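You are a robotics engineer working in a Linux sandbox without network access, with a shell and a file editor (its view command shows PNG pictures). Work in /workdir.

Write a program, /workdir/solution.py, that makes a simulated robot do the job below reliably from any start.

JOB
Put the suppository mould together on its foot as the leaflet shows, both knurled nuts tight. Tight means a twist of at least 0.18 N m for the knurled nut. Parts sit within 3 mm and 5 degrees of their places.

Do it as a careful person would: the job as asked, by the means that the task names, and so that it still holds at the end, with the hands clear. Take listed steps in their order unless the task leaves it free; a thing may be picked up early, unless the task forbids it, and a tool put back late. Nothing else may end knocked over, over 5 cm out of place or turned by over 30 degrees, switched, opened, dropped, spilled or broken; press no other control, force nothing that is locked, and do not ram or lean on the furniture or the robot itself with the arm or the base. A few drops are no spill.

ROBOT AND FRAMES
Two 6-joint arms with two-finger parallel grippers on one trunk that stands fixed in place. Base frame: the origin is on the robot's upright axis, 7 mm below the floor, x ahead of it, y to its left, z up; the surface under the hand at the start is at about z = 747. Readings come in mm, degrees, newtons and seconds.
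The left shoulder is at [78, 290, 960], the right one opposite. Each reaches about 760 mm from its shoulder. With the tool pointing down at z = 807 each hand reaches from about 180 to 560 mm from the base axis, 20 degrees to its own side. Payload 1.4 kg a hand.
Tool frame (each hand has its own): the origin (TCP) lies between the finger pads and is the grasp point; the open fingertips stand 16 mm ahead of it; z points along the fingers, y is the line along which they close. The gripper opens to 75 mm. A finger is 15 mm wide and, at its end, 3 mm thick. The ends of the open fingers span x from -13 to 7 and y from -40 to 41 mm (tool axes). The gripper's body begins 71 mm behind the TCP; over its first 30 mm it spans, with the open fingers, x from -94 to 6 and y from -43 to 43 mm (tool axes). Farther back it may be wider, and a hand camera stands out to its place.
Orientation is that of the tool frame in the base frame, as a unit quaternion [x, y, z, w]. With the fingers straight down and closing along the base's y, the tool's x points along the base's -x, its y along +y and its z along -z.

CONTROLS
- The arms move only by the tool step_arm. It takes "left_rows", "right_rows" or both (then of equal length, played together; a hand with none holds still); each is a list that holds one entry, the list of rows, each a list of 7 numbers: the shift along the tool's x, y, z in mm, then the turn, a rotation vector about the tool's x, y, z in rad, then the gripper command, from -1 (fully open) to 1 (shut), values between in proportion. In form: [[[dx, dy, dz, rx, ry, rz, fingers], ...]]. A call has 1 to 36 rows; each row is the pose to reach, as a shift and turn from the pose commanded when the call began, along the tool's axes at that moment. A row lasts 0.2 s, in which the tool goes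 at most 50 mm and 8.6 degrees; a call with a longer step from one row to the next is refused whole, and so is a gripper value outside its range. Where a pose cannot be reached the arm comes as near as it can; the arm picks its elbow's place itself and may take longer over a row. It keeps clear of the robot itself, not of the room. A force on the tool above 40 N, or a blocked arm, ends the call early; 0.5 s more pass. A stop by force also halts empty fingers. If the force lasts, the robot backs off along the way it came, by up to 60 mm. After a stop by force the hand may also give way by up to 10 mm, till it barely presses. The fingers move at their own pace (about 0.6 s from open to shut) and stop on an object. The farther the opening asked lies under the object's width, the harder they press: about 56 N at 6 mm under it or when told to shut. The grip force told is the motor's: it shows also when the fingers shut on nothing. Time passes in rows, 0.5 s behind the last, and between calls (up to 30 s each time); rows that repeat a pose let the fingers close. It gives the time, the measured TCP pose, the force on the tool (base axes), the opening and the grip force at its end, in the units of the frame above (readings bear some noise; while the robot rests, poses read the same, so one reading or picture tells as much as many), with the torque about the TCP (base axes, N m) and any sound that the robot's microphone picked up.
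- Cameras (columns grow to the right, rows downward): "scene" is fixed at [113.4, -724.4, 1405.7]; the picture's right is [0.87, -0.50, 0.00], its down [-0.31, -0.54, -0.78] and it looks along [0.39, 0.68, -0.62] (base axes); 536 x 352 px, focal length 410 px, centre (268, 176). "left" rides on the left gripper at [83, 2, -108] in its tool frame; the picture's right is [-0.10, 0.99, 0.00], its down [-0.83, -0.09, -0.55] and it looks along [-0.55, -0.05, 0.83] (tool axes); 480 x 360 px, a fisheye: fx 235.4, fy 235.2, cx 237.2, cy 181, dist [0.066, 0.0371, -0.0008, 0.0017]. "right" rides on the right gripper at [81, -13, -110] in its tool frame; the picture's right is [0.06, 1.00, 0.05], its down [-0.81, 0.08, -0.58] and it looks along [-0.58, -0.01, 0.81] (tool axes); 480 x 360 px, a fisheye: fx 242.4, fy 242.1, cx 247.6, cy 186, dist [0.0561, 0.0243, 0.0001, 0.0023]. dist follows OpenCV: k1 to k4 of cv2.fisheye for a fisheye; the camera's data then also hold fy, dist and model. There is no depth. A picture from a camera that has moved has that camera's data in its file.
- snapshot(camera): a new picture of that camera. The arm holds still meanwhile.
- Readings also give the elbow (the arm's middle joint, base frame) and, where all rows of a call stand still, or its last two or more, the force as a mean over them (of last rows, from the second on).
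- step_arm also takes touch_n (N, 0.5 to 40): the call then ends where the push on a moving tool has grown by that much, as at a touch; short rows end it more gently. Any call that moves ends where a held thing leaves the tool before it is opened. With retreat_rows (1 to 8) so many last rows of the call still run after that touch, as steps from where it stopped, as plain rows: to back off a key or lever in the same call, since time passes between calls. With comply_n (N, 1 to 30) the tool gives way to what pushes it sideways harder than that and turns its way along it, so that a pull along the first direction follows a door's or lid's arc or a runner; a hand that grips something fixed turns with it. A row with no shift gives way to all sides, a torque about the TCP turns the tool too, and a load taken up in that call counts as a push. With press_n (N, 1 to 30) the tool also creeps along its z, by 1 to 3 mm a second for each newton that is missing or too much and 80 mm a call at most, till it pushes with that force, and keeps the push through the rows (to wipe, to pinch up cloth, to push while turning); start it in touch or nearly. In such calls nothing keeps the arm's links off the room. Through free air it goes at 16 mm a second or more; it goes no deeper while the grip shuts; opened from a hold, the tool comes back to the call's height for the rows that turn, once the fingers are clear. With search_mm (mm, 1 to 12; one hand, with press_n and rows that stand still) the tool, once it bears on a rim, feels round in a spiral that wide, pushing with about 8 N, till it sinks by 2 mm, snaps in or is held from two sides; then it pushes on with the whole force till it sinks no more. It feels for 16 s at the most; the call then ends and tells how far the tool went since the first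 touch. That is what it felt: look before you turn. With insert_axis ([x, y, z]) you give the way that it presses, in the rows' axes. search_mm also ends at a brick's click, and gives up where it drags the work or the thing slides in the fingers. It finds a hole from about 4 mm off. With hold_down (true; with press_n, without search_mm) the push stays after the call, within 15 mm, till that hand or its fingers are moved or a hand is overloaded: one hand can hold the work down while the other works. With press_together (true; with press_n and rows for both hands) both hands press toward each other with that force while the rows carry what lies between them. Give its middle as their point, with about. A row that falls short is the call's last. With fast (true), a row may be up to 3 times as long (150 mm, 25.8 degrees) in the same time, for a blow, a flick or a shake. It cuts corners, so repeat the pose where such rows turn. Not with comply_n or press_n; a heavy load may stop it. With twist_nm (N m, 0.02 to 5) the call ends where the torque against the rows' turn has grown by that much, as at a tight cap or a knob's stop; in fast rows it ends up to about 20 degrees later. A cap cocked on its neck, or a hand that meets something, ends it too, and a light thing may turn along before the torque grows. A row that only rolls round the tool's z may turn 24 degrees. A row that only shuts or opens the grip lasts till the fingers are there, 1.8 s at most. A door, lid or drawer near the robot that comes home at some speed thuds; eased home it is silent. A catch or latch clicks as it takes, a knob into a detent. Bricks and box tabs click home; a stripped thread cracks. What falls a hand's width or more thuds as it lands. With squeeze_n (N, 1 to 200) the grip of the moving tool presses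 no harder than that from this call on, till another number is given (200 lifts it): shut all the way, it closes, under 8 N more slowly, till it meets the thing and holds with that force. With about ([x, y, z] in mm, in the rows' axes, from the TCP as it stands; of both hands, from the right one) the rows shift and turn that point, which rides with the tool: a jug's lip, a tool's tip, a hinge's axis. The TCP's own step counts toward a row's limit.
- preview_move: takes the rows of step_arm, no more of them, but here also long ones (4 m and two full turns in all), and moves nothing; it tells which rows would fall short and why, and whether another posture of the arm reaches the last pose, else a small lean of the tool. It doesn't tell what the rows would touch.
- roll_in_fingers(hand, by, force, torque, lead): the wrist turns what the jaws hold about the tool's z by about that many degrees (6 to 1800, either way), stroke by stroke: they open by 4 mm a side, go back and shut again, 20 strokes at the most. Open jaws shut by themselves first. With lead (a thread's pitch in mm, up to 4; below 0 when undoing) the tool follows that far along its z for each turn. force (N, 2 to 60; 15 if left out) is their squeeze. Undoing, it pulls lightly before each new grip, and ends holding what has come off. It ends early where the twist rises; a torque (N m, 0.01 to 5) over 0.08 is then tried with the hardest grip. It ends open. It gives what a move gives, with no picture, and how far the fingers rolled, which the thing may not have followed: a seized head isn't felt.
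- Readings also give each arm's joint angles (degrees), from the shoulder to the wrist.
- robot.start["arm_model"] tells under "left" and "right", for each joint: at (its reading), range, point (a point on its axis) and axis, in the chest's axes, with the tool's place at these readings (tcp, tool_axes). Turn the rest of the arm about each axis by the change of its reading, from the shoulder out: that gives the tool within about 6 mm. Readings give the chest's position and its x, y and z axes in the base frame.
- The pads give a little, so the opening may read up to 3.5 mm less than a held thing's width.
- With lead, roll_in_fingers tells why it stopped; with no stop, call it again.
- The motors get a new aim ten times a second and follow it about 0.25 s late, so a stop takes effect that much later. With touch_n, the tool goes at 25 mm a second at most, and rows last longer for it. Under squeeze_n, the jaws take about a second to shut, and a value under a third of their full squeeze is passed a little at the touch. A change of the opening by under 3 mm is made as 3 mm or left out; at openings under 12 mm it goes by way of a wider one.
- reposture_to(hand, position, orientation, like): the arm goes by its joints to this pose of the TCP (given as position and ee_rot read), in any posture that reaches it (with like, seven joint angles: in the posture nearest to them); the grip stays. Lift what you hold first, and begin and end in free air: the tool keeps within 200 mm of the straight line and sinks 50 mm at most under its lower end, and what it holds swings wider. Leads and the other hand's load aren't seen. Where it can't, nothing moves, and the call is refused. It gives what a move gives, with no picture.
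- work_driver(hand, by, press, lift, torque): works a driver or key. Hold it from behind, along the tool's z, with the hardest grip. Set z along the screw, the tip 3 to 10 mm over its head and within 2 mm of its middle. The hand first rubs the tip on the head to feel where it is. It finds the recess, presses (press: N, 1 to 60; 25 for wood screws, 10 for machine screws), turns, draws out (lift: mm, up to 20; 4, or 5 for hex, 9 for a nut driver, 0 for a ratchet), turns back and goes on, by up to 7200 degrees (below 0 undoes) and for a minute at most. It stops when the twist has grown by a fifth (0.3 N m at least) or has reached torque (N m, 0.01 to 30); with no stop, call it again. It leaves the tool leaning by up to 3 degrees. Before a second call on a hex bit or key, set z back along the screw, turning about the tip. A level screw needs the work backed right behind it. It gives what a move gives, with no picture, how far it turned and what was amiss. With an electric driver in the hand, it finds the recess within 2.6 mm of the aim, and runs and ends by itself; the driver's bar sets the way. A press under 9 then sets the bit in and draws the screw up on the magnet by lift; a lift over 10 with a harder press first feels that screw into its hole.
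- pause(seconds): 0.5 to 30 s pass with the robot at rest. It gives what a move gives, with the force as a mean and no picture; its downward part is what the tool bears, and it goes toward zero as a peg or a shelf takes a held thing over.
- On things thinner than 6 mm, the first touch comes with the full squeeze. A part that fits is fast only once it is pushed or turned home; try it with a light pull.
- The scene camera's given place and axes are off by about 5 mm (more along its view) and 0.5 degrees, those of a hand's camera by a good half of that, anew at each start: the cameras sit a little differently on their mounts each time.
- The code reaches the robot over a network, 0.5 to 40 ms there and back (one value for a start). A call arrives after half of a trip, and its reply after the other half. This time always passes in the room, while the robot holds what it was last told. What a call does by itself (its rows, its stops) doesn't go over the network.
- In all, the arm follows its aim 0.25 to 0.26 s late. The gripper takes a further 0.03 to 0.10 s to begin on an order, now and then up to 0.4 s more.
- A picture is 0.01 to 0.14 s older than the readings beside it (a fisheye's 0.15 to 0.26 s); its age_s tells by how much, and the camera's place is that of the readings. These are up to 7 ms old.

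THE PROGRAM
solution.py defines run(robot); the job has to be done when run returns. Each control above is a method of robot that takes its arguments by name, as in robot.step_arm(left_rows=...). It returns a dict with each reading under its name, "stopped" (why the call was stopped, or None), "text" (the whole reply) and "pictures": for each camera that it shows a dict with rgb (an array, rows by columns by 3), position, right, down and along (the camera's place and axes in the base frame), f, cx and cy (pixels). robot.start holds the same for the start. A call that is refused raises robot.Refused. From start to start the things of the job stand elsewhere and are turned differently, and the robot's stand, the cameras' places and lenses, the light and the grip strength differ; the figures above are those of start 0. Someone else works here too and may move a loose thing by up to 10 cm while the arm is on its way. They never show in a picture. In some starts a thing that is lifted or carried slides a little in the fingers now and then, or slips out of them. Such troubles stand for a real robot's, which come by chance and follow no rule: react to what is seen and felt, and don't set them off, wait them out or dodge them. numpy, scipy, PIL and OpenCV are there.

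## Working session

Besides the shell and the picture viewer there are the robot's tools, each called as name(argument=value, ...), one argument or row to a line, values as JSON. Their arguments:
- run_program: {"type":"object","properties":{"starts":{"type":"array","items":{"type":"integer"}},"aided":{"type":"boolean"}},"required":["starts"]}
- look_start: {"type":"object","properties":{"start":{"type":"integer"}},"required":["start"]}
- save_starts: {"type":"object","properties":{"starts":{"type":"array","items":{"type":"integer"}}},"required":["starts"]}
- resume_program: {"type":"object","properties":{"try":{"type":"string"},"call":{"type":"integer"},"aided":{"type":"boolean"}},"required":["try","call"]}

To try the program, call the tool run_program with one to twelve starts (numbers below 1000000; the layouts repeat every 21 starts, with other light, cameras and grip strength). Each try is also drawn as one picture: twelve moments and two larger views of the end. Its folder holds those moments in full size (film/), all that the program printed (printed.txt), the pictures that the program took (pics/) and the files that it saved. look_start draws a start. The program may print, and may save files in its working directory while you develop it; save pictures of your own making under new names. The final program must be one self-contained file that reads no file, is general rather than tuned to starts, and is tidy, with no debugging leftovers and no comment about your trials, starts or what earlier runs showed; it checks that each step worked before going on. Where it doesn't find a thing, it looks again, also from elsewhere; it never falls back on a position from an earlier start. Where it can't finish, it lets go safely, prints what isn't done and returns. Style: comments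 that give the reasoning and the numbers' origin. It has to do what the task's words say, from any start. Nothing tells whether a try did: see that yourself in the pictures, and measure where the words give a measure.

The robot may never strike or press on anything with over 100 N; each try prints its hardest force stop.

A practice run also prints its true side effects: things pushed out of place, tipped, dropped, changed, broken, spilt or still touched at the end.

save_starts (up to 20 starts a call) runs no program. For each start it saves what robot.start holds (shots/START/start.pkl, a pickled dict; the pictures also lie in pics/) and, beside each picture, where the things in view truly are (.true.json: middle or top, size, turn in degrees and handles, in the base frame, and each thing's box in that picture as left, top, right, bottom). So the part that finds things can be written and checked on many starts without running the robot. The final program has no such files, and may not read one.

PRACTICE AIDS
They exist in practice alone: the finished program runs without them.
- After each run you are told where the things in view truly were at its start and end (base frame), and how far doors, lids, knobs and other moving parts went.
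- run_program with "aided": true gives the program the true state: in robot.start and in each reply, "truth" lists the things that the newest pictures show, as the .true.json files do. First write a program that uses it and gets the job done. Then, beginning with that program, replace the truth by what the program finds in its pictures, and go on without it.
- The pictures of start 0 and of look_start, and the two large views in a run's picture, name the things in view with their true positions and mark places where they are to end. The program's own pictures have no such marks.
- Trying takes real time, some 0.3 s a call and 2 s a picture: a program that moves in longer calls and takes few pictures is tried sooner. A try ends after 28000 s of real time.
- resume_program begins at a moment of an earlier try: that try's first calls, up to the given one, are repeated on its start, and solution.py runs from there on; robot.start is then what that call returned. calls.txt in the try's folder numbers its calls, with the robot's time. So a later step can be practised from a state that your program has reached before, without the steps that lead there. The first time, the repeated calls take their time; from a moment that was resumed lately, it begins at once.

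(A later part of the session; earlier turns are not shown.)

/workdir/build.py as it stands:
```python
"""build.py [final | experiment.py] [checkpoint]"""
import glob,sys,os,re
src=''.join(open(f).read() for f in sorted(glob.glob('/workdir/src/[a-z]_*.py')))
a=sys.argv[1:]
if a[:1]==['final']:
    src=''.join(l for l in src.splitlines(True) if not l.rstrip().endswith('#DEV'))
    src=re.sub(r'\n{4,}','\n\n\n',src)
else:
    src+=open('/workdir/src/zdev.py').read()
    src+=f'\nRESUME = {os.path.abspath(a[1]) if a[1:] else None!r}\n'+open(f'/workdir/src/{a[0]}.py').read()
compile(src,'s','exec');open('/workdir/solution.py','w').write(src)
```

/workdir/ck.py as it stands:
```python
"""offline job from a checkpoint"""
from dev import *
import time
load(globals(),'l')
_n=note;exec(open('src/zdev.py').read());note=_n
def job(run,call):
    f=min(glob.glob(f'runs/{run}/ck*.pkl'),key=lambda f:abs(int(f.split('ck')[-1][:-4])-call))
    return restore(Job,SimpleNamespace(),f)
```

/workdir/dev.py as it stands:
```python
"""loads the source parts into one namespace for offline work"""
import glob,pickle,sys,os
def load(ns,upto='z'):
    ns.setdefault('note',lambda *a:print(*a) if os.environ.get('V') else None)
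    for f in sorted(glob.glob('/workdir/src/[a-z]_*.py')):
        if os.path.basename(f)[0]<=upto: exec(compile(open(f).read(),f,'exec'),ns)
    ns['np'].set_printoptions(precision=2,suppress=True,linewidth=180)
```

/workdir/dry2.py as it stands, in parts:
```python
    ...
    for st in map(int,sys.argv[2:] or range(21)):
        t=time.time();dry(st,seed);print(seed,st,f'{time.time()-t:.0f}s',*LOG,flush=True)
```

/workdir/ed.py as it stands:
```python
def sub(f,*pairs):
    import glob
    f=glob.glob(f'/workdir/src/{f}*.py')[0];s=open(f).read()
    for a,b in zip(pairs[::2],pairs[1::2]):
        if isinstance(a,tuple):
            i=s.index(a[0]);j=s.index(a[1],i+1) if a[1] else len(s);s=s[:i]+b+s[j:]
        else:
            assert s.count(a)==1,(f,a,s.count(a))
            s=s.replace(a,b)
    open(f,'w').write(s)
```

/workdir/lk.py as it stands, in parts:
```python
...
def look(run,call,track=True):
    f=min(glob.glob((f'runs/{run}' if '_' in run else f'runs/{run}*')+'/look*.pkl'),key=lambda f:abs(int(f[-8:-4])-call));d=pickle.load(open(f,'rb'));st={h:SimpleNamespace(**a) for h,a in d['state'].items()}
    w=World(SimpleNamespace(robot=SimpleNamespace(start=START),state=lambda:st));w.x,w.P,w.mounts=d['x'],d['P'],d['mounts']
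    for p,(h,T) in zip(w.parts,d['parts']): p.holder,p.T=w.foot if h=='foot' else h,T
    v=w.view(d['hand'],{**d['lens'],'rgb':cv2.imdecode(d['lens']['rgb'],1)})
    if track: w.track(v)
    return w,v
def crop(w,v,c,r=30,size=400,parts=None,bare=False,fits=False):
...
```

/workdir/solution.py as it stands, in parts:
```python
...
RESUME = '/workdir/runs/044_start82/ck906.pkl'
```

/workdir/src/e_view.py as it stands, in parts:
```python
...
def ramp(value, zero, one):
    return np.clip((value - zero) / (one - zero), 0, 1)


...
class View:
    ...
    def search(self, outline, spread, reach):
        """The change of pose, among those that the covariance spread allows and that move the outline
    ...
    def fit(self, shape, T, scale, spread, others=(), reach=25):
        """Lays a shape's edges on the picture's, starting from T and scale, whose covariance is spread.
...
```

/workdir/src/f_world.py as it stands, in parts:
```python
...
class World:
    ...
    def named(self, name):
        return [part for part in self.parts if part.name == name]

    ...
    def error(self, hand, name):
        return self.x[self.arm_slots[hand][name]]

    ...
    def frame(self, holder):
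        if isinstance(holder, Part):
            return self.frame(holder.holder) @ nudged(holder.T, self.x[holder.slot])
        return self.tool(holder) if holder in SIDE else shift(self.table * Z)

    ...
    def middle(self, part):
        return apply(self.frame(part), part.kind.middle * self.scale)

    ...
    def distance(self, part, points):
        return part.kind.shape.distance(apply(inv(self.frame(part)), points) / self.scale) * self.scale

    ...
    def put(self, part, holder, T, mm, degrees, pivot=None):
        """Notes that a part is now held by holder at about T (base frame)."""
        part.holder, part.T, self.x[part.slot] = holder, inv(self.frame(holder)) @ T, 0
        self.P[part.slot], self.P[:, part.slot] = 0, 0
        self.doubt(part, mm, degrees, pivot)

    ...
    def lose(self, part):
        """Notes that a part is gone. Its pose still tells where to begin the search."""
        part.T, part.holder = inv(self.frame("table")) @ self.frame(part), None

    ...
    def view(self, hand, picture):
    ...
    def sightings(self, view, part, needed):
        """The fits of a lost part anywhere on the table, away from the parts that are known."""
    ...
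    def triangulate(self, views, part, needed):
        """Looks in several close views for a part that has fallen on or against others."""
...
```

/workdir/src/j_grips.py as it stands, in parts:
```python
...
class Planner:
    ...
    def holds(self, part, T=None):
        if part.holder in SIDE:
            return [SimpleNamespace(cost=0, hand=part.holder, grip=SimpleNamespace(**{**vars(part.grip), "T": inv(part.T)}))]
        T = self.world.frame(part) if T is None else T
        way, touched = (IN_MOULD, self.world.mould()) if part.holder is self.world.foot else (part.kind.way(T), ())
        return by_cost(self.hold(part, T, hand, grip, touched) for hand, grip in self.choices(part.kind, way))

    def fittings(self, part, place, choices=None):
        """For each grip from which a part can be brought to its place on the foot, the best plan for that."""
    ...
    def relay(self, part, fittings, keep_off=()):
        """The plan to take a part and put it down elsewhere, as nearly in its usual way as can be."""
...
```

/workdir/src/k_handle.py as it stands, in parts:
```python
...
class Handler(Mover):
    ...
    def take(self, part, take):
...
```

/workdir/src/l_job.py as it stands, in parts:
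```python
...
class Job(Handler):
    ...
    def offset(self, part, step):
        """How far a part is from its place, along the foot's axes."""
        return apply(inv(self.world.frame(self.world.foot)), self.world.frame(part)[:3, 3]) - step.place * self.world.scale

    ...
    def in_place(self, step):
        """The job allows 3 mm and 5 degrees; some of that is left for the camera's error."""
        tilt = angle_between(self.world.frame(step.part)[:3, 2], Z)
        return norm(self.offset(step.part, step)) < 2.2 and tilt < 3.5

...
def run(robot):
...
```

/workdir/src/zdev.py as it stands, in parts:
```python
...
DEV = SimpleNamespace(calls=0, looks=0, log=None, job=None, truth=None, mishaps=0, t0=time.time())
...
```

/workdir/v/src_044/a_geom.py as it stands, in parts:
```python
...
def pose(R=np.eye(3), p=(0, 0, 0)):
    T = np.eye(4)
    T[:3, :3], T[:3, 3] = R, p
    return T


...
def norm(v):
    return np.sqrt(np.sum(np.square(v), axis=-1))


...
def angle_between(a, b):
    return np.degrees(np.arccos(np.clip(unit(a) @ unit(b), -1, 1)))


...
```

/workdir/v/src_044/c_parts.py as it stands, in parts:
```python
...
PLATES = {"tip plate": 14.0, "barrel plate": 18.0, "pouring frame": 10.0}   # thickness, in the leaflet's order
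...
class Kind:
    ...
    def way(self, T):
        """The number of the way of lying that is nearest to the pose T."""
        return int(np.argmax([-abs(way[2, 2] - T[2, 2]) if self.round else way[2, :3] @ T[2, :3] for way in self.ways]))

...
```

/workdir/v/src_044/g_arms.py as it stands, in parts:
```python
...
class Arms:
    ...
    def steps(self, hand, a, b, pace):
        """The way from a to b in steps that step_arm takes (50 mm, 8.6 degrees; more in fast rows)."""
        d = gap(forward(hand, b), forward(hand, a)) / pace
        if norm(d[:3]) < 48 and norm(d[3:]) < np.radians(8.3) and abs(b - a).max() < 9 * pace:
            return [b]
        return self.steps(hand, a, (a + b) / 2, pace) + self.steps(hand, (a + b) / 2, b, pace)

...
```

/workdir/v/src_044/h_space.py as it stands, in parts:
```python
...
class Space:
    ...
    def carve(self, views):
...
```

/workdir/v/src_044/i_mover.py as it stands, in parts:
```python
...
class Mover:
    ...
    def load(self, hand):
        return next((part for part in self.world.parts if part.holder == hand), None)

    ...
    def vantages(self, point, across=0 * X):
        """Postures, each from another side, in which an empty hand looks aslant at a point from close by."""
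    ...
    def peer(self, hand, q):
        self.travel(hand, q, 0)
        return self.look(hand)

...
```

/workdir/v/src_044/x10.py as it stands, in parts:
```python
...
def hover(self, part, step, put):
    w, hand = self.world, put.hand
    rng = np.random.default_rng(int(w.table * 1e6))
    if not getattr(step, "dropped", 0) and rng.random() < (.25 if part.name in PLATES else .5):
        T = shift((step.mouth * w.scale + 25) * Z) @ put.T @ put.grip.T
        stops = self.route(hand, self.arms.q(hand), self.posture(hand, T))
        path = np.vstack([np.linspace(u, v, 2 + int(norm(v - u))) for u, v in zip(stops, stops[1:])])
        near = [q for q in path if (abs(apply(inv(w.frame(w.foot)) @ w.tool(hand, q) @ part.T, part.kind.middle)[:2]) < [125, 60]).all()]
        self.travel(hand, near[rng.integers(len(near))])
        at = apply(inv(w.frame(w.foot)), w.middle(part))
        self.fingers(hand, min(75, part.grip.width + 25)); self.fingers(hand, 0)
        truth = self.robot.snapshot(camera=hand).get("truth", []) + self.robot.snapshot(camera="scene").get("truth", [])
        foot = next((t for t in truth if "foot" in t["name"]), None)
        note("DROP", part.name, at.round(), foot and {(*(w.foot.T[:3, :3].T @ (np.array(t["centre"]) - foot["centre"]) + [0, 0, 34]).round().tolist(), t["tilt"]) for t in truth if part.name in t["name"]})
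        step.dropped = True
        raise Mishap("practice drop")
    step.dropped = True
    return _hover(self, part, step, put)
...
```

```bash
cd /workdir && python3 - <<'E'
from ed import sub
sub('zdev','s.start = robot.start;','s.start = pickle.load(open(RESUME, "rb"))["start"] if RESUME else robot.start;')
E
python3 build.py x0 runs/044_start82/ck906.pkl
```

```text
(no output)
```

resume_program(
  try="044_start82",
  call=906,
)

```text
start 82: the program ran to its end; ended at 2840 s after 59 calls; force stops 0; side effects: none; picture: runs/046_start82/film.png
truly, at the start (base frame, mm): tip plate middle [296.0, 81.0, 744.0], turned -38.0 degrees; barrel plate middle [624.0, -311.0, 746.0], turned 131.0 degrees; pouring frame middle [528.0, 150.0, 742.0], turned -108.0 degrees; guide pin middle [442.0, -108.0, 743.0], turned -171.0 degrees; guide pin middle [469.0, -242.0, 743.0], turned 60.0 degrees; dust lid middle [374.0, -171.0, 750.0], turned -145.0 degrees; knurled nut middle [616.0, -153.0, 751.0], turned -139.0 degrees; knurled nut middle [479.0, -364.0, 751.0], turned 14.0 degrees; pin block middle [433.0, 21.0, 754.0], turned -87.0 degrees; mould foot middle [540.0, -76.0, 771.0], turned -88.0 degrees
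truly, at the end (base frame, mm): tip plate middle [442.0, -174.0, 761.0], turned -98.0 degrees; barrel plate middle [442.0, -174.0, 777.0], turned -99.0 degrees; pouring frame middle [442.0, -173.0, 792.0], turned -99.0 degrees; guide pin middle [450.0, -119.0, 785.0], turned -15.0 degrees; guide pin middle [434.0, -228.0, 785.0], turned -174.0 degrees; dust lid middle [442.0, -174.0, 804.0], turned 81.0 degrees; knurled nut middle [454.0, -95.0, 812.0], turned 136.0 degrees; knurled nut middle [430.0, -252.0, 812.0], turned -179.0 degrees; mould foot middle [442.0, -173.0, 771.0], turned -99.0 degrees
The mould is together and both nuts are tight.
168 0
```

```bash
cd /workdir; grep -v settle runs/046_start82/notes.txt | cut -c1-150 | head -60
```

```text
906 [0] CHECKPOINT lid
906 pick left lid -30 0 way 1
909   look l lid:0.81/1.0/2.8
912   look l lid:0.87/1.0/2.1
917   shut 32.30 30.60
918   look l !pin :0.96/0.2/3.1 lid:0.91/0.9/2.7
918   in hand [1.92 0.57 2.79] [-0.41 -0.33  0.59]
920   look l lid:0.93/0.9/2.0
920 set down lid [325.88  30.19 749.21]
923   look l pin :1.00/0.4/2.2 lid:0.86/0.9/1.6 !nut:0.31/1.0/2.0
925   lower [-0.06 -5.22  0.9 ] [-0.71  0.54  0.31] [-0.2, 0.3, -0.6] 2.49
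928 [58] CHECKPOINT lid
931   look l 
931 pick right lid 0 0 way 0
935   look r pin :0.99/0.4/2.1 lid:0.99/0.9/1.3
937   look r pin :1.00/0.3/0.7 lid:0.99/0.8/0.5
941   shut 11.60 11.22
942   look r pin :1.00/0.3/0.7 lid:1.00/0.6/1.5
942   in hand [0.08 0.13 0.58] [-0.21 -0.03  0.18]
944   look r pin :1.00/0.3/0.5 lid:0.97/0.6/1.4
944 fit lid
946   look r pour:0.98/0.2/1.5 lid:1.00/0.6/0.6 nut:1.00/0.5/1.3 !nut:0.00/0.3/0.0 guid:0.98/0.7/0.8
951   jolted nut 0.04 0.96 [-0.67  0.08 -3.47  0.98 -1.29  0.02]
951   look r foot:1.00/0.4/1.2 pour:0.89/0.1/1.1 lid:0.98/0.6/2.0 nut:1.00/0.6/2.3 nut:0.96/0.3/2.1 guid:0.98/0.7/1.0
952   lower [-0.38  0.19 -0.39] [ 0.3   0.04 -0.26] [0.1, -1.1, -1.0] 2.65
953   lower [-0.95  0.06 -3.34] [ 0.06  0.3  -0.02] [-0.9, -0.3, 0.4] 2.65
954   lower [-0.76 -0.06 -1.39] [ 0.06  0.29 -0.09] [-1.1, 0.1, 0.5] 2.65
955   look r foot:1.00/0.3/0.9 pour:1.00/0.2/1.7 lid:0.94/0.6/1.1 nut:1.00/0.6/1.3 !nut:0.92/0.1/0.6 guid:0.90/0.7/1.0
955   engage 0 [0. 0.] [-0.47 -0.04 -4.76] 0.25
959   jolted guide pin 0.74 0.91 [-0.37 -0.01  3.61 -0.14  0.17  0.  ]
959   look r pour:0.68/0.3/1.1 lid:1.00/0.9/2.4 nut:0.99/0.7/1.6
959   seated [-0.68  0.94 -0.46] True
961   look r lid:0.97/0.9/3.0 nut:0.94/0.9/1.7
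963   jolted foot 0.79 0.97 [ 1.37 -0.04 -0.01  0.   -0.    0.8 ]
963   look r pour:0.97/0.3/2.0 lid:0.97/1.0/1.7 nut:0.94/0.9/1.6
963 review tip plate [-0.5   0.46 -0.08]
963 review barrel plate [-0.51  0.22  0.04]
963 review pouring frame [-0.04  0.14 -0.14]
963 review guide pin [-1.82 -0.63  0.66]
963 review guide pin [-0.21  0.02 -0.03]
963 review nut [-0.26 -0.05  0.13]
963 review nut [-0.41 -0.43  0.08]
963 review lid [-0.5   0.89 -0.8 ]
```

```bash
cd /workdir && export OMP_NUM_THREADS=1 OPENBLAS_NUM_THREADS=1 && python3 - <<'E'
from ed import sub
sub('l_','''        """The job allows 3 mm and 5 degrees; some of that is left for the camera's error."""''',
'''        """The job allows 3 mm and 5 degrees; some of that is left for the camera's error. Holes and studs centre the round parts."""''',
'norm(self.offset(step.part, step)) < 2.2','norm(self.offset(step.part, step) / (1 + step.part.kind.round * (X + Y))) < 2.2')
s=open('src/x10.py').read()
s=s.replace('if not getattr(step, "dropped", 0) and rng.random() < (.25 if part.name in PLATES else .5):','if part.name == "lid" and DEV.__dict__.setdefault("drops", 0) < 6:\n        DEV.drops += 1; self.setbacks = 0')
s=s.replace('[125, 60]','[110, 35]')
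open('src/x11.py','w').write(s)
E
python3 build.py x11 runs/044_start79/ck730.pkl; (python3 off.py $(seq 0 20) > v/off.txt 2>&1 &)
```

```text
(no output)
```

resume_program(
  try="044_start79",
  call=730,
  aided=true,
)

```text
start 79: the program ran to its end; ended at 2147 s after 52 calls; force stops 0; side effects: none; picture: runs/047_start79/film.png
truly, at the start (base frame, mm): tip plate middle [599.0, -192.0, 746.0], turned 119.0 degrees; barrel plate middle [391.0, 265.0, 748.0], turned -134.0 degrees; pouring frame middle [564.0, 306.0, 744.0], turned 95.0 degrees; guide pin middle [461.0, 79.0, 745.0], turned -41.0 degrees; guide pin middle [509.0, 251.0, 745.0], turned -158.0 degrees; dust lid middle [431.0, -133.0, 752.0], turned -19.0 degrees; knurled nut middle [407.0, 10.0, 753.0], turned -21.0 degrees; knurled nut middle [349.0, 108.0, 753.0], turned -39.0 degrees; pin block middle [418.0, 154.0, 756.0], turned -82.0 degrees; mould foot middle [534.0, 66.0, 772.0], turned -101.0 degrees
truly, at the end (base frame, mm): tip plate middle [415.0, -134.0, 762.0], turned -110.0 degrees; barrel plate middle [416.0, -133.0, 778.0], turned 70.0 degrees; pouring frame middle [415.0, -133.0, 791.0], turned 70.0 degrees; guide pin middle [433.0, -84.0, 785.0], turned -32.0 degrees; guide pin middle [397.0, -182.0, 785.0], turned 30.0 degrees; dust lid middle [493.0, -203.0, 751.0], turned -133.0 degrees; knurled nut middle [389.0, -204.0, 810.0], turned -122.0 degrees; knurled nut middle [442.0, -63.0, 810.0], turned -127.0 degrees; pin block middle [418.0, 154.0, 756.0], turned -82.0 degrees; mould foot middle [416.0, -134.0, 772.0], turned -110.0 degrees
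Giving up: Mishap('there is no way to get at the lid').
Not done: lid.
2248 9
```

```bash
cd /workdir; grep -E "DROP|MISHAP|triang|pick|shut|pull|seek" runs/047_start79/notes.txt | cut -c1-150 | head -70; tail -25 v/off.txt | cut -c1-150
```

```text
735 DROP lid [ -0.  -2. 109.] {(-38.0, -96.0, 13.0, 127)}
735 MISHAP practice drop
742 MISHAP there is no way to get at the lid
747 MISHAP there is no way to get at the lid
752 MISHAP there is no way to get at the lid
757 MISHAP there is no way to get at the lid
762 MISHAP there is no way to get at the lid
767 MISHAP there is no way to get at the lid
772 MISHAP there is no way to get at the lid
777 MISHAP there is no way to get at the lid
0 21s scale +0.004 z +0.7 off [-6.96 -5.2 ] rms 1.5 seen 77 missed 
1 24s scale +0.003 z -0.7 off [-0.12 -2.88] rms 1.4 seen 75 missed 
2 23s scale +0.003 z +1.2 off [-3.11 -2.6 ] rms 1.4 seen 77 missed 
3 22s scale +0.002 z +1.4 off [-2.07 -0.07] rms 0.9 seen 83 missed 
4 23s scale +0.004 z +1.2 off [-1.04 -3.31] rms 1.2 seen 80 missed 
5 25s scale +0.002 z +2.8 off [4.38 2.  ] rms 0.7 seen 80 missed 
6 25s scale +0.003 z -1.9 off [ 0.11 -0.82] rms 0.8 seen 78 missed 
7 22s scale +0.004 z +1.5 off [-3.1  -1.23] rms 1.0 seen 75 missed 
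8 22s scale +0.002 z +0.5 off [8.22 0.89] rms 0.8 seen 85 missed 
9 20s scale +0.004 z +2.6 off [ 5.38 -2.09] rms 0.7 seen 80 missed 
10 21s scale +0.001 z +1.8 off [-4.81  3.64] rms 1.1 seen 78 missed 
11 23s scale +0.004 z +1.2 off [-3.11 -3.26] rms 1.6 seen 75 missed 
12 23s scale -0.001 z +0.5 off [-6.25  1.92] rms 0.7 seen 80 missed 
13 20s scale +0.004 z +1.8 off [-5.19  0.57] rms 0.5 seen 76 missed 
14 24s scale +0.003 z +1.8 off [-6.19  2.32] rms 1.0 seen 76 missed 
15 28s scale +0.005 z -2.2 off [-0.94 -6.47] rms 1.8 seen 74 missed 
16 25s scale +0.005 z +2.0 off [ 0.43 -0.74] rms 0.5 seen 83 missed 
17 25s scale +0.004 z -1.2 off [-2.99 -6.86] rms 2.2 seen 71 missed 
18 24s scale +0.006 z -0.7 off [-3.68  0.16] rms 1.1 seen 79 missed 
19 22s scale +0.001 z +1.5 off [5.73 1.15] rms 0.7 seen 74 missed 
20 22s scale +0.003 z +0.7 off [ 2.47 -1.15] rms 0.7 seen 79 missed 
```

```bash
cd /workdir && export OMP_NUM_THREADS=1 OPENBLAS_NUM_THREADS=1 && head -22 runs/047_start79/notes.txt | cut -c1-150; cat > t33.py <<'E'
from ck import *
j=job('047_start79',747);w,pl=j.world,j.planner
print([(p.name,getattr(p.holder,'name',p.holder)) for p in w.parts])
lid=w.named('lid')[0];T=w.frame(lid);print(T.round(2),lid.kind.way(T))
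t=time.time();fit=pl.fittings(lid,j.steps[-1].place);print(len(fit),time.time()-t)
hs=pl.holds(lid);print([(h.hand[0],h.grip.lean,h.grip.under,round(h.cost,1)) for h in hs],time.time()-t)
p=pl.relay(lid,fit);print('  ',p and (p.take.hand,p.take.grip.under,p.way,round(p.cost,1),p.put.T[:3,3].round(),round(angle_between(p.put.T[:3,2],Z))),round(time.time()-t,1))
E
python3 t33.py
```

```text
730 [2192] CHECKPOINT lid
730 fit lid
735 DROP lid [ -0.  -2. 109.] {(-38.0, -96.0, 13.0, 127)}
735 MISHAP practice drop
735 [2197] CHECKPOINT lid
738   look r pour:0.96/0.5/1.8 nut:0.95/1.0/0.6 guid:0.90/0.7/0.4
740   look r pour:0.94/0.6/1.3 nut:0.93/0.9/1.0 nut:0.93/0.9/1.0 guid:0.83/0.5/0.4
742   look r 
742 MISHAP there is no way to get at the lid
742 [2211] CHECKPOINT lid
745   look r 
747   look r !lid:0.00/1.0/1.0
747 MISHAP there is no way to get at the lid
747 [2215] CHECKPOINT lid
750   look r 
752   look r !lid:0.00/1.0/1.0
752 MISHAP there is no way to get at the lid
752 [2220] CHECKPOINT lid
755   look r 
757   look r 
757 MISHAP there is no way to get at the lid
757 [2224] CHECKPOINT lid
[('foot', 'table'), ('tip plate', 'foot'), ('barrel plate', 'foot'), ('pouring frame', 'foot'), ('pin block', 'table'), ('lid', 'table'), ('nut', 'foot'), ('nut', 'foot'), ('guide pin', 'foot'), ('guide pin', 'foot')]
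[[  -0.72   -0.      0.7   675.64]
 [   0.7    -0.      0.72 -552.77]
 [  -0.      1.      0.    756.32]
 [   0.      0.      0.      1.  ]] 3
42 0.0454862117767334
[] 0.049651384353637695
   None 0.1
```

```bash
cd /workdir && export OMP_NUM_THREADS=1 OPENBLAS_NUM_THREADS=1 && cat > t34.py <<'E'
from lk import *
ims=[]
for c in (738,740):
    w,v=look('047_start79',c);lid=w.named('lid')[0];lid.grip=1
    for f in w.sightings(v,lid,.4): print(c,f.T[:3,3].round(),lid.kind.way(f.T),round(f.verdict,2),round(f.share,2),round(f.size),round(norm(f.T[:3,3]-v.eye)))
for c in (738,740,742,747): ims.append(cv2.resize(cv2.imread(f'runs/047_start79/look{c:04d}.jpg'),(480,360),interpolation=cv2.INTER_AREA))
cv2.imwrite('v/m.png',np.vstack([np.hstack(ims[:2]),np.hstack(ims[2:])]))
E
python3 t34.py
```

```text
738 [669.  26. 738.] 0 0.47 0.73 27 440
738 [ 700. -159.  738.] 0 0.59 0.78 38 389
738 [ 499. -218.  758.] 1 0.63 1.0 98 238
738 [ 666. -134.  758.] 1 0.43 1.0 42 357
738 [ 666. -132.  763.] 2 0.66 1.0 76 355
738 [661.  10. 763.] 2 0.55 0.84 50 413
738 [ 490. -212.  756.] 3 0.54 1.0 96 236
740 [ 515. -219.  758.] 1 0.71 0.78 38 304
740 [655.  72. 758.] 1 0.44 1.0 26 475
740 [648.  58. 763.] 2 0.44 1.0 49 460
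740 [ 637. -515.  756.] 3 0.57 1.0 15 542
740 [ 674. -551.  756.] 3 0.9 0.81 21 591
```

View /workdir/v/m.png

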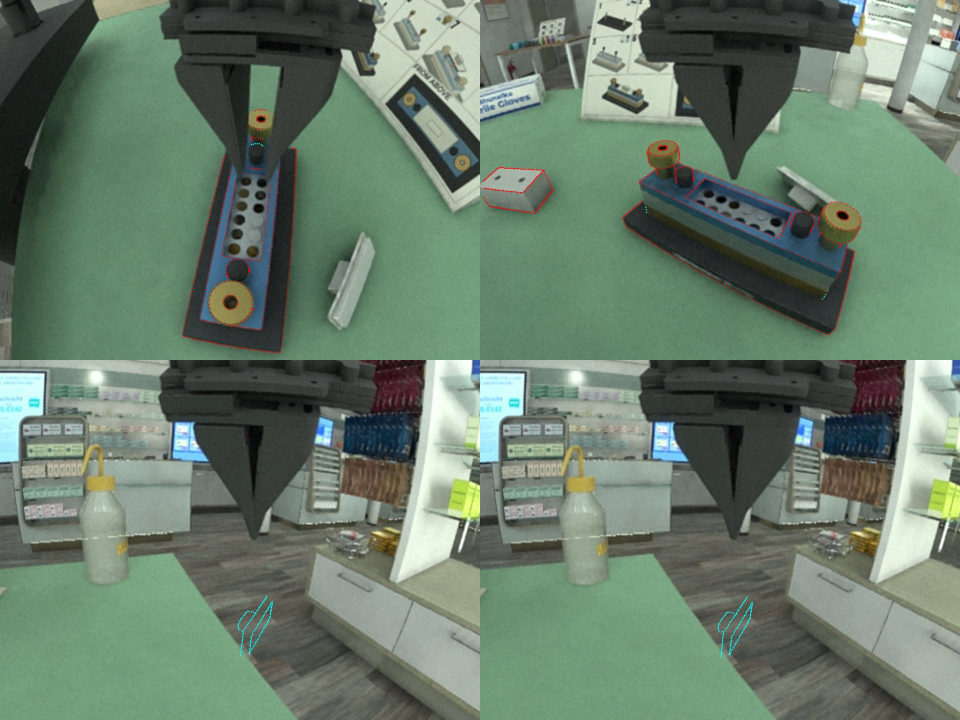

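```bash
cd /workdir && export OMP_NUM_THREADS=1 OPENBLAS_NUM_THREADS=1 && python3 - <<'E'
from ed import sub
sub('f_','''            fit.view, fit.camera = view, view.camera
''','''            fit.view, fit.camera = view, view.camera
            if last[:3, 3].any():       # after the survey a far sighting has no rivals, so it counts only as a hint
                fit.verdict *= ramp(norm(fit.T[:3, 3] - view.eye), 1000, 350)
''')
sub('l_','''        """Where no plan is found, some of what counts as taken may only not have been seen."""
        posts = itertools.islice(self.vantages(self.world.middle(part) + 20 * Z), 3)
        self.space.carve([self.peer(*post) for post in posts])
''','''        """Where no plan is found, some of what counts as taken may only not have been seen, or the part is not there at all."""
        views = [self.peer(*post) for post in itertools.islice(self.vantages(self.world.middle(part) + 20 * Z), 3)]
        if part is not self.world.foot and part.holder and not any(part in view.seen for view in views):
            self.world.lose(part)
        self.space.carve(views)
''')
E
python3 build.py x11 runs/044_start79/ck730.pkl
```

```text
(no output)
```

resume_program(
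  try="044_start79",
  call=730,
  aided=true,
)

```text
start 79: the program ran to its end; ended at 2395 s after 116 calls; force stops 0; side effects: none; picture: runs/048_start79/film.png
truly, at the start (base frame, mm): tip plate middle [599.0, -192.0, 746.0], turned 119.0 degrees; barrel plate middle [391.0, 265.0, 748.0], turned -134.0 degrees; pouring frame middle [564.0, 306.0, 744.0], turned 95.0 degrees; guide pin middle [461.0, 79.0, 745.0], turned -41.0 degrees; guide pin middle [509.0, 251.0, 745.0], turned -158.0 degrees; dust lid middle [431.0, -133.0, 752.0], turned -19.0 degrees; knurled nut middle [407.0, 10.0, 753.0], turned -21.0 degrees; knurled nut middle [349.0, 108.0, 753.0], turned -39.0 degrees; pin block middle [418.0, 154.0, 756.0], turned -82.0 degrees; mould foot middle [534.0, 66.0, 772.0], turned -101.0 degrees
truly, at the end (base frame, mm): tip plate middle [415.0, -134.0, 762.0], turned -110.0 degrees; barrel plate middle [416.0, -133.0, 778.0], turned 70.0 degrees; pouring frame middle [415.0, -133.0, 791.0], turned 70.0 degrees; guide pin middle [433.0, -84.0, 785.0], turned -32.0 degrees; guide pin middle [397.0, -182.0, 785.0], turned 30.0 degrees; dust lid middle [416.0, -133.0, 803.0], turned 70.0 degrees; knurled nut middle [389.0, -204.0, 810.0], turned -122.0 degrees; knurled nut middle [442.0, -63.0, 810.0], turned -127.0 degrees; pin block middle [418.0, 154.0, 756.0], turned -82.0 degrees; mould foot middle [416.0, -134.0, 772.0], turned -110.0 degrees
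The mould is together and both nuts are tight.
260 3
```

```bash
cd /workdir; grep -E "DROP|MISHAP|triang|pick|shut|pull|seek" runs/048_start79/notes.txt | grep -v practice | cut -c1-150 | head -70
```

```text
735 DROP lid [ -0.  -1. 109.] {(-38.0, -96.0, 13.0, 127)}
745   triangulated lid 0.65 [148. -81.  69.] 149.13
745 seek lid [ 416.8  -141.88   95.  ]
749 pick right lid 0 0 way 1
757   shut 30.30 31.49
768 pick right lid -30 0 way 1
776   shut 30.60 29.10
789 pick right lid 0 0 way 0
797   shut 10.90 10.67
805 DROP lid [  0.  -2. 120.] {(-0.0, 0.0, 68.0, 11)}
815   triangulated lid 0.97 [-1. -1. 67.] 11.21
815 pick right lid 0 0 way 0
823   shut 30.60 29.10
825 MISHAP the right arm stopped: stopped in row 7 (right hand): the held thing left the tool; the commanded pose is now the measured one
837   triangulated lid 0.99 [ 1.  1. 64.] 1.36
```

```bash
cd /workdir && export OMP_NUM_THREADS=1 OPENBLAS_NUM_THREADS=1 && cat t27.py && (time python3 t27.py) 2>&1 | cut -c1-150 | tail -25
```

```text
from lk import *
import time
CASES=[('043_start67',1,230,(234,236,239)),('043_start69',9,435,(439,441,444)),('043_start70',3,342,(345,348,351)),('043_start71',3,237,(241,243,246)),
('043_start72',1,237,(240,242,244)),('043_start74',3,221,(224,227,229)),('043_start75',1,212,(212,215,217)),('043_start76',3,246,(272,274,277))]
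def case(run,i,first,calls):
    views=[]
    for c in calls:
        w,v=look(run,c,False);part=w.parts[i]
        part.holder=None;w.track(v);views.append(v)
    w0,_=look(run,first,False);p0=w0.parts[i];part.T=inv(w.frame('table'))@w0.frame(p0)
    return w,views,part
if __name__=='__main__':
  ims=[]
  for a in CASES:
    w,views,part=case(*a);t=time.time();G=w.guesses(views,part,w.middle(part));t1=time.time()-t
    s,T=w.triangulate(views,part,w.middle(part))
    print(a[0],len(G),f'{t1:.1f} {time.time()-t-t1:.1f}s {s:.2f}',T is not None and (apply(inv(w.frame(w.foot))@T,part.kind.middle*w.scale).round(),round(angle_between(T[:3,2],Z))))
    if T is not None:
        w.prop(part,T);ims.append(np.vstack([crop(w,v,w.middle(part),part.kind.radius*(.8 if part.kind.round else 1.1),200,[part]) for v in views]))
  cv2.imwrite('v/m.png',np.hstack(ims))
Traceback (most recent call last):
  File "/workdir/t27.py", line 15, in <module>
    w,views,part=case(*a);t=time.time();G=w.guesses(views,part,w.middle(part));t1=time.time()-t
                                          ~~~~~~~~~^^^^^^^^^^^^^^^^^^^^^^^^^^^
TypeError: World.guesses() takes 3 positional arguments but 4 were given

real	0m1.031s
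user	0m0.907s
sys	0m0.094s
```

```bash
cd /workdir && export OMP_NUM_THREADS=1 OPENBLAS_NUM_THREADS=1 && cat > t35.py <<'E'
"""replay of all triangulations in some runs"""
import lk,re,sys
from lk import *
import time
out=[];lk.note=lambda *a: out.append(a) if 'triang' in a[0] else None
for R in sorted(sum((glob.glob(f'runs/{r}*') for r in sys.argv[1:]),[])):
    L=open(R+'/notes.txt').read().splitlines();run=R[5:]
    for i,l in enumerate(L):
        if 'triangulated' not in l: continue
        name=re.search(r'triangulated ([a-z ]+) ',l)[1]
        calls=[int(m.split()[0]) for m in L[:i] if ' look ' in m][-3:]
        views=[]
        for c in calls: w,v=look(run,c);views.append(v)
        part=[p for p in w.named(name) if not p.holder]
        if not part: continue
        t=time.time();w.triangulate(views,part[0],.4);o=out[-1]
        print(run[2:3],run[-2:],re.sub(r'\. *(?=[ \]-])| +',' ',l.replace('triangulated','')),'->',round(o[2],2),o[3].astype(int),round(o[4]),f'{time.time()-t:.0f}s',flush=True)
E
python3 - <<'E'
from ed import sub
sub('f_','''        return [pose(R[i], p[i] - R[i] @ pivot) for i in np.argsort(-merit)[:300:3] if merit[i] > .65]
''','''        hulls = (p[:, None] + (kind.hull * self.scale - pivot) @ R.transpose(0, 2, 1)).reshape(-1, 3)
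        air = np.min([hulls[:, 2] - self.table] + [self.distance(other, hulls) for other in self.parts if other.holder], 0)
        merit *= air.reshape(len(p), -1).min(1) < 10        # it has to lie on something
        return [pose(R[i], p[i] - R[i] @ pivot) for i in np.argsort(-merit)[:300:3] if merit[i] > .65]
''')
E
(timeout 560 python3 t35.py 044_start7 048 > v/a.txt 2>&1 &) ; timeout 560 python3 t35.py 044_start8 > v/b.txt 2>&1; sleep 15; cat v/a.txt v/b.txt | cut -c1-110
```

```text
4 77 591 guide pin 0.25 [ 282 -165  91 ] 74.82 -> 0.04 [323 -67  74] 57 2s
4 77 673 nut 0.84 [-65  40  31 ] 0.21 -> 0.85 [-65  40  31] 0 5s
4 77 850 nut 0.11 [-58  17  93 ] 7.03 -> 0.18 [-59  12  96] 16 1s
4 77 906 nut 0.04 [-59  17  90 ] 23.51 -> 0.04 [-59  19  90] 23 1s
4 77 917 nut 0.21 [-61  12  94 ] 6.76 -> 0.23 [-59  11  95] 13 1s
4 77 971 nut 0.05 [-66  12  89 ] 33.21 -> 0.07 [-60  13  95] 6 1s
4 77 982 nut 0.14 [-66  9  84 ] 21.53 -> 0.11 [-67  11  86] 24 1s
4 77 1033 nut 0.10 [-59  12  96 ] 4.97 -> 0.05 [-60  13  95] 8 1s
4 77 1044 nut 0.20 [-59  11  96 ] 15.76 -> 0.21 [-60  12  95] 7 1s
4 77 1097 nut 0.07 [-61  11  91 ] 21.44 -> 0.03 [-59  15  89] 24 1s
4 77 1108 nut 0.07 [-61  15  96 ] 11.57 -> 0.18 [-60  12  96] 8 1s
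4 77 1166 nut 0.03 [-61  14  89 ] 19.82 -> 0.03 [-57  18  90] 15 1s
4 77 1177 nut 0.07 [-60  15  89 ] 20.15 -> 0.07 [-61  14  89] 20 1s
4 77 1234 nut 0.04 [-59  15  90 ] 24.17 -> 0.09 [-59  13  96] 5 1s
4 77 1245 nut 0.12 [-60  13  96 ] 14.45 -> 0.12 [-59  12  97] 17 1s
4 77 1300 nut 0.09 [-58  12  97 ] 10.11 -> 0.08 [-60  12  96] 6 1s
4 77 1311 nut 0.12 [-60  12  95 ] 7.36 -> 0.13 [-59  12  96] 13 1s
4 77 1364 nut 0.17 [-61  9  101 ] 16.57 -> 0.07 [-61  11  91] 22 1s
4 79 392 nut 0.77 [180  158  12 ] 69.36 -> 0.76 [180 158  13] 69 5s
4 79 556 nut 0.77 [63  64  13 ] 89.09 -> 0.76 [63 64 13] 89 5s
4 79 590 nut 0.80 [148  118  14 ] 88.36 -> 0.78 [148 118  14] 88 4s
4 79 740 lid 0.78 [-38 -94  20 ] 141.30 -> 0.62 [-42 -81  28] 141 4s
4 79 800 lid 0.80 [51  97  12 ] 127.31 -> 0.8 [51 97 12] 127 6s
4 79 838 lid 0.81 [ 39  130  13 ] 123.01 -> 0.86 [ 39 130  14] 122 6s
4 79 911 lid 0.66 [644  137  126 ] 40.58 -> 0.0 [523 190  12] 128 2s
8 79 745 lid 0.65 [148 -81  69 ] 149.13 -> 0.63 [ -37 -100   27] 36 3s
8 79 815 lid 0.97 [-1 -1  67 ] 11.21 -> 0.97 [-1 -1 67] 11 5s
8 79 837 lid 0.99 [ 1  1  64 ] 1.36 -> 0.99 [ 1  1 64] 1 5s
4 80 387 nut 0.76 [-133  126  12 ] 70.60 -> 0.78 [-133  126   12] 70 5s
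4 81 298 barrel plate 1.00 [ 24  110  9 ] 0.09 -> 1.0 [ 24 110   9] 0 7s
4 81 495 nut 0.85 [-136  53  13 ] 89.61 -> 0.83 [-136   53   13] 90 5s
4 81 693 nut 0.84 [-11  6  63 ] 0.43 -> 0.85 [-11   6  63] 1 5s
4 82 708 nut 0.73 [114  127  13 ] 72.22 -> 0.72 [114 127  12] 72 5s
4 82 996 lid 0.90 [106  169  14 ] 127.20 -> 0.81 [104 169  14] 132 6s
4 83 370 tip plate 1.00 [11  64  14 ] 23.39 -> 1.0 [11 64 14] 24 9s
4 83 541 guide pin 0.31 [-97  39  80 ] 107.09 -> 0.36 [-89  24  39] 41 2s
4 83 656 guide pin 0.43 [197 -31  126 ] 124.04 -> 0.34 [16 -1 48] 52 2s
4 84 71 nut 0.69 [136  242  12 ] 70.25 -> 0.7 [136 242  12] 70 4s
4 84 331 guide pin 0.98 [-51  0  45 ] 0.45 -> 0.98 [-51   0  45] 0 2s
4 84 409 nut 0.39 [ 100 -182  8 ] 67.85 -> 0.41 [  99 -173   13] 128 2s
4 84 738 lid 0.94 [-24  1  80 ] 25.03 -> 0.94 [-24   1  80] 25 6s
4 85 262 tip plate 1.00 [-11  1  77 ] 0.33 -> 1.0 [-11   1  77] 0 8s
4 85 397 guide pin 0.31 [ 70 -92  122 ] 97.80 -> 0.31 [-2  1 50] 59 3s
4 86 580 guide pin 0.46 [33  1  65 ] 84.34 -> 0.53 [37  6 67] 92 2s
4 86 645 guide pin 0.43 [33  2  71 ] 84.42 -> 0.51 [35  2 67] 92 2s
4 86 655 guide pin 0.48 [34  4  72 ] 89.24 -> 0.46 [35  3 71] 88 2s
4 86 725 guide pin 0.42 [35  3  71 ] 84.37 -> 0.43 [35  4 70] 84 2s
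4 86 737 guide pin 0.51 [35  2  66 ] 91.58 -> 0.5 [35  2 66] 91 2s
4 86 806 guide pin 0.49 [33 -1  68 ] 93.42 -> 0.48 [35  2 66] 92 2s
```

```bash
cd /workdir && export OMP_NUM_THREADS=1 OPENBLAS_NUM_THREADS=1 && sed -n 7,60p src/b_shapes.py && cat > t36.py <<'E'
from lk import *
ims=[]
for run,c in (('046_start82',912),('044_start79',763),('044_start79',782),('044_start79',807),('044_start79',840),('046_start82',937)):
    w,v=look(run,c);p=w.named('lid')[0]
    ims.append(crop(w,v,w.middle(p),52,330,parts=[p]))
cv2.imwrite('v/m.png',np.vstack([np.hstack(ims[:3]),np.hstack(ims[3:])]))
E
python3 t36.py
```

```text
    of the two faces that meet there, and a weight each as an outline and as a crease."""

    def __init__(self):
        self.boxes, self.cylinders, self.cones = [], [], []
        self.samples = np.zeros((0, 14))

    def edge(self, points, along, n1, n2, outline, crease):
        columns = [np.broadcast_to(np.asarray(v, float), points.shape) for v in (points, along, n1, n2)]
        if outline or crease:
            self.samples = np.vstack([self.samples, np.hstack(columns + [np.tile([outline, crease], (len(points), 1))])])
        return self

    def line(self, a, b, n1, n2, outline=1.0, crease=1.0, step=3.0):
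        a, b = np.array(a, float), np.array(b, float)
        n = max(2, int(norm(b - a) / step))
        return self.edge(a + np.outer((np.arange(n) + .5) / n, b - a), unit(b - a), n1, n2, outline, crease)

    def rectangle(self, hx, hy, z, face, outline=1.0, crease=1.0, wall=1.0):
        for s in (-1, 1):
            self.line((-hx, s * hy, z), (hx, s * hy, z), face * Z, wall * s * Y, outline, crease)
            self.line((s * hx, -hy, z), (s * hx, hy, z), face * Z, wall * s * X, outline, crease, step=2.0)
        return self

    def circle(self, x, y, z, r, face, outline=1.0, crease=1.0, wall=1.0, n=16):
        a = np.arange(n) * 2 * np.pi / n
        out = np.c_[np.cos(a), np.sin(a), 0 * a]
        return self.edge([x, y, z] + r * out, np.cross(Z, out), face * Z, wall * out, outline, crease)

    def box(self, hx, hy, z0, z1, top=(1.0, 1.0), bottom=(1.0, 0.0), upright=1.0):
        self.boxes.append((hx, hy, z0, z1))
        for sx, sy in itertools.product((-1, 1), repeat=2):
            self.line((sx * hx, sy * hy, z0), (sx * hx, sy * hy, z1), sx * X, sy * Y, upright, 0.0)
        return self.rectangle(hx, hy, z1, 1, *top).rectangle(hx, hy, z0, -1, *bottom)

    def cylinder(self, x, z0, z1, r0, r1=None, weight=1.0):
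        r1 = r0 if r1 is None else r1
        self.cylinders.append((x, z0, z1, min(r0, r1)))
        n = max(2, int((z1 - z0) / 1.5))
        for t in (np.arange(n) + .5) / n:
            self.cones.append((x, z0 + t * (z1 - z0), r0 + t * (r1 - r0), (r1 - r0) / (z1 - z0), weight))
        return self

    def hull(self):
        """Points along the solids' upper and lower rims, at most 12 mm apart."""
        points = [(x + r * np.cos(a), r * np.sin(a), z) for x, z0, z1, r in self.cylinders
                  for z in (z0, z1) for a in np.arange(8) * np.pi / 4]
        for hx, hy, z0, z1 in self.boxes:
            xs, ys = (np.linspace(-h, h, 2 + int(h / 6)) for h in (hx, hy))
            points += [(x, y, z) for x in xs for y in ys for z in (z0, z1) if abs(x) == hx or abs(y) == hy]
        return np.array(points)

    def edges(self, eye):
        """Points, directions and weights of the edges as seen from eye; weight 0 where they face away."""
        S = self.samples
```

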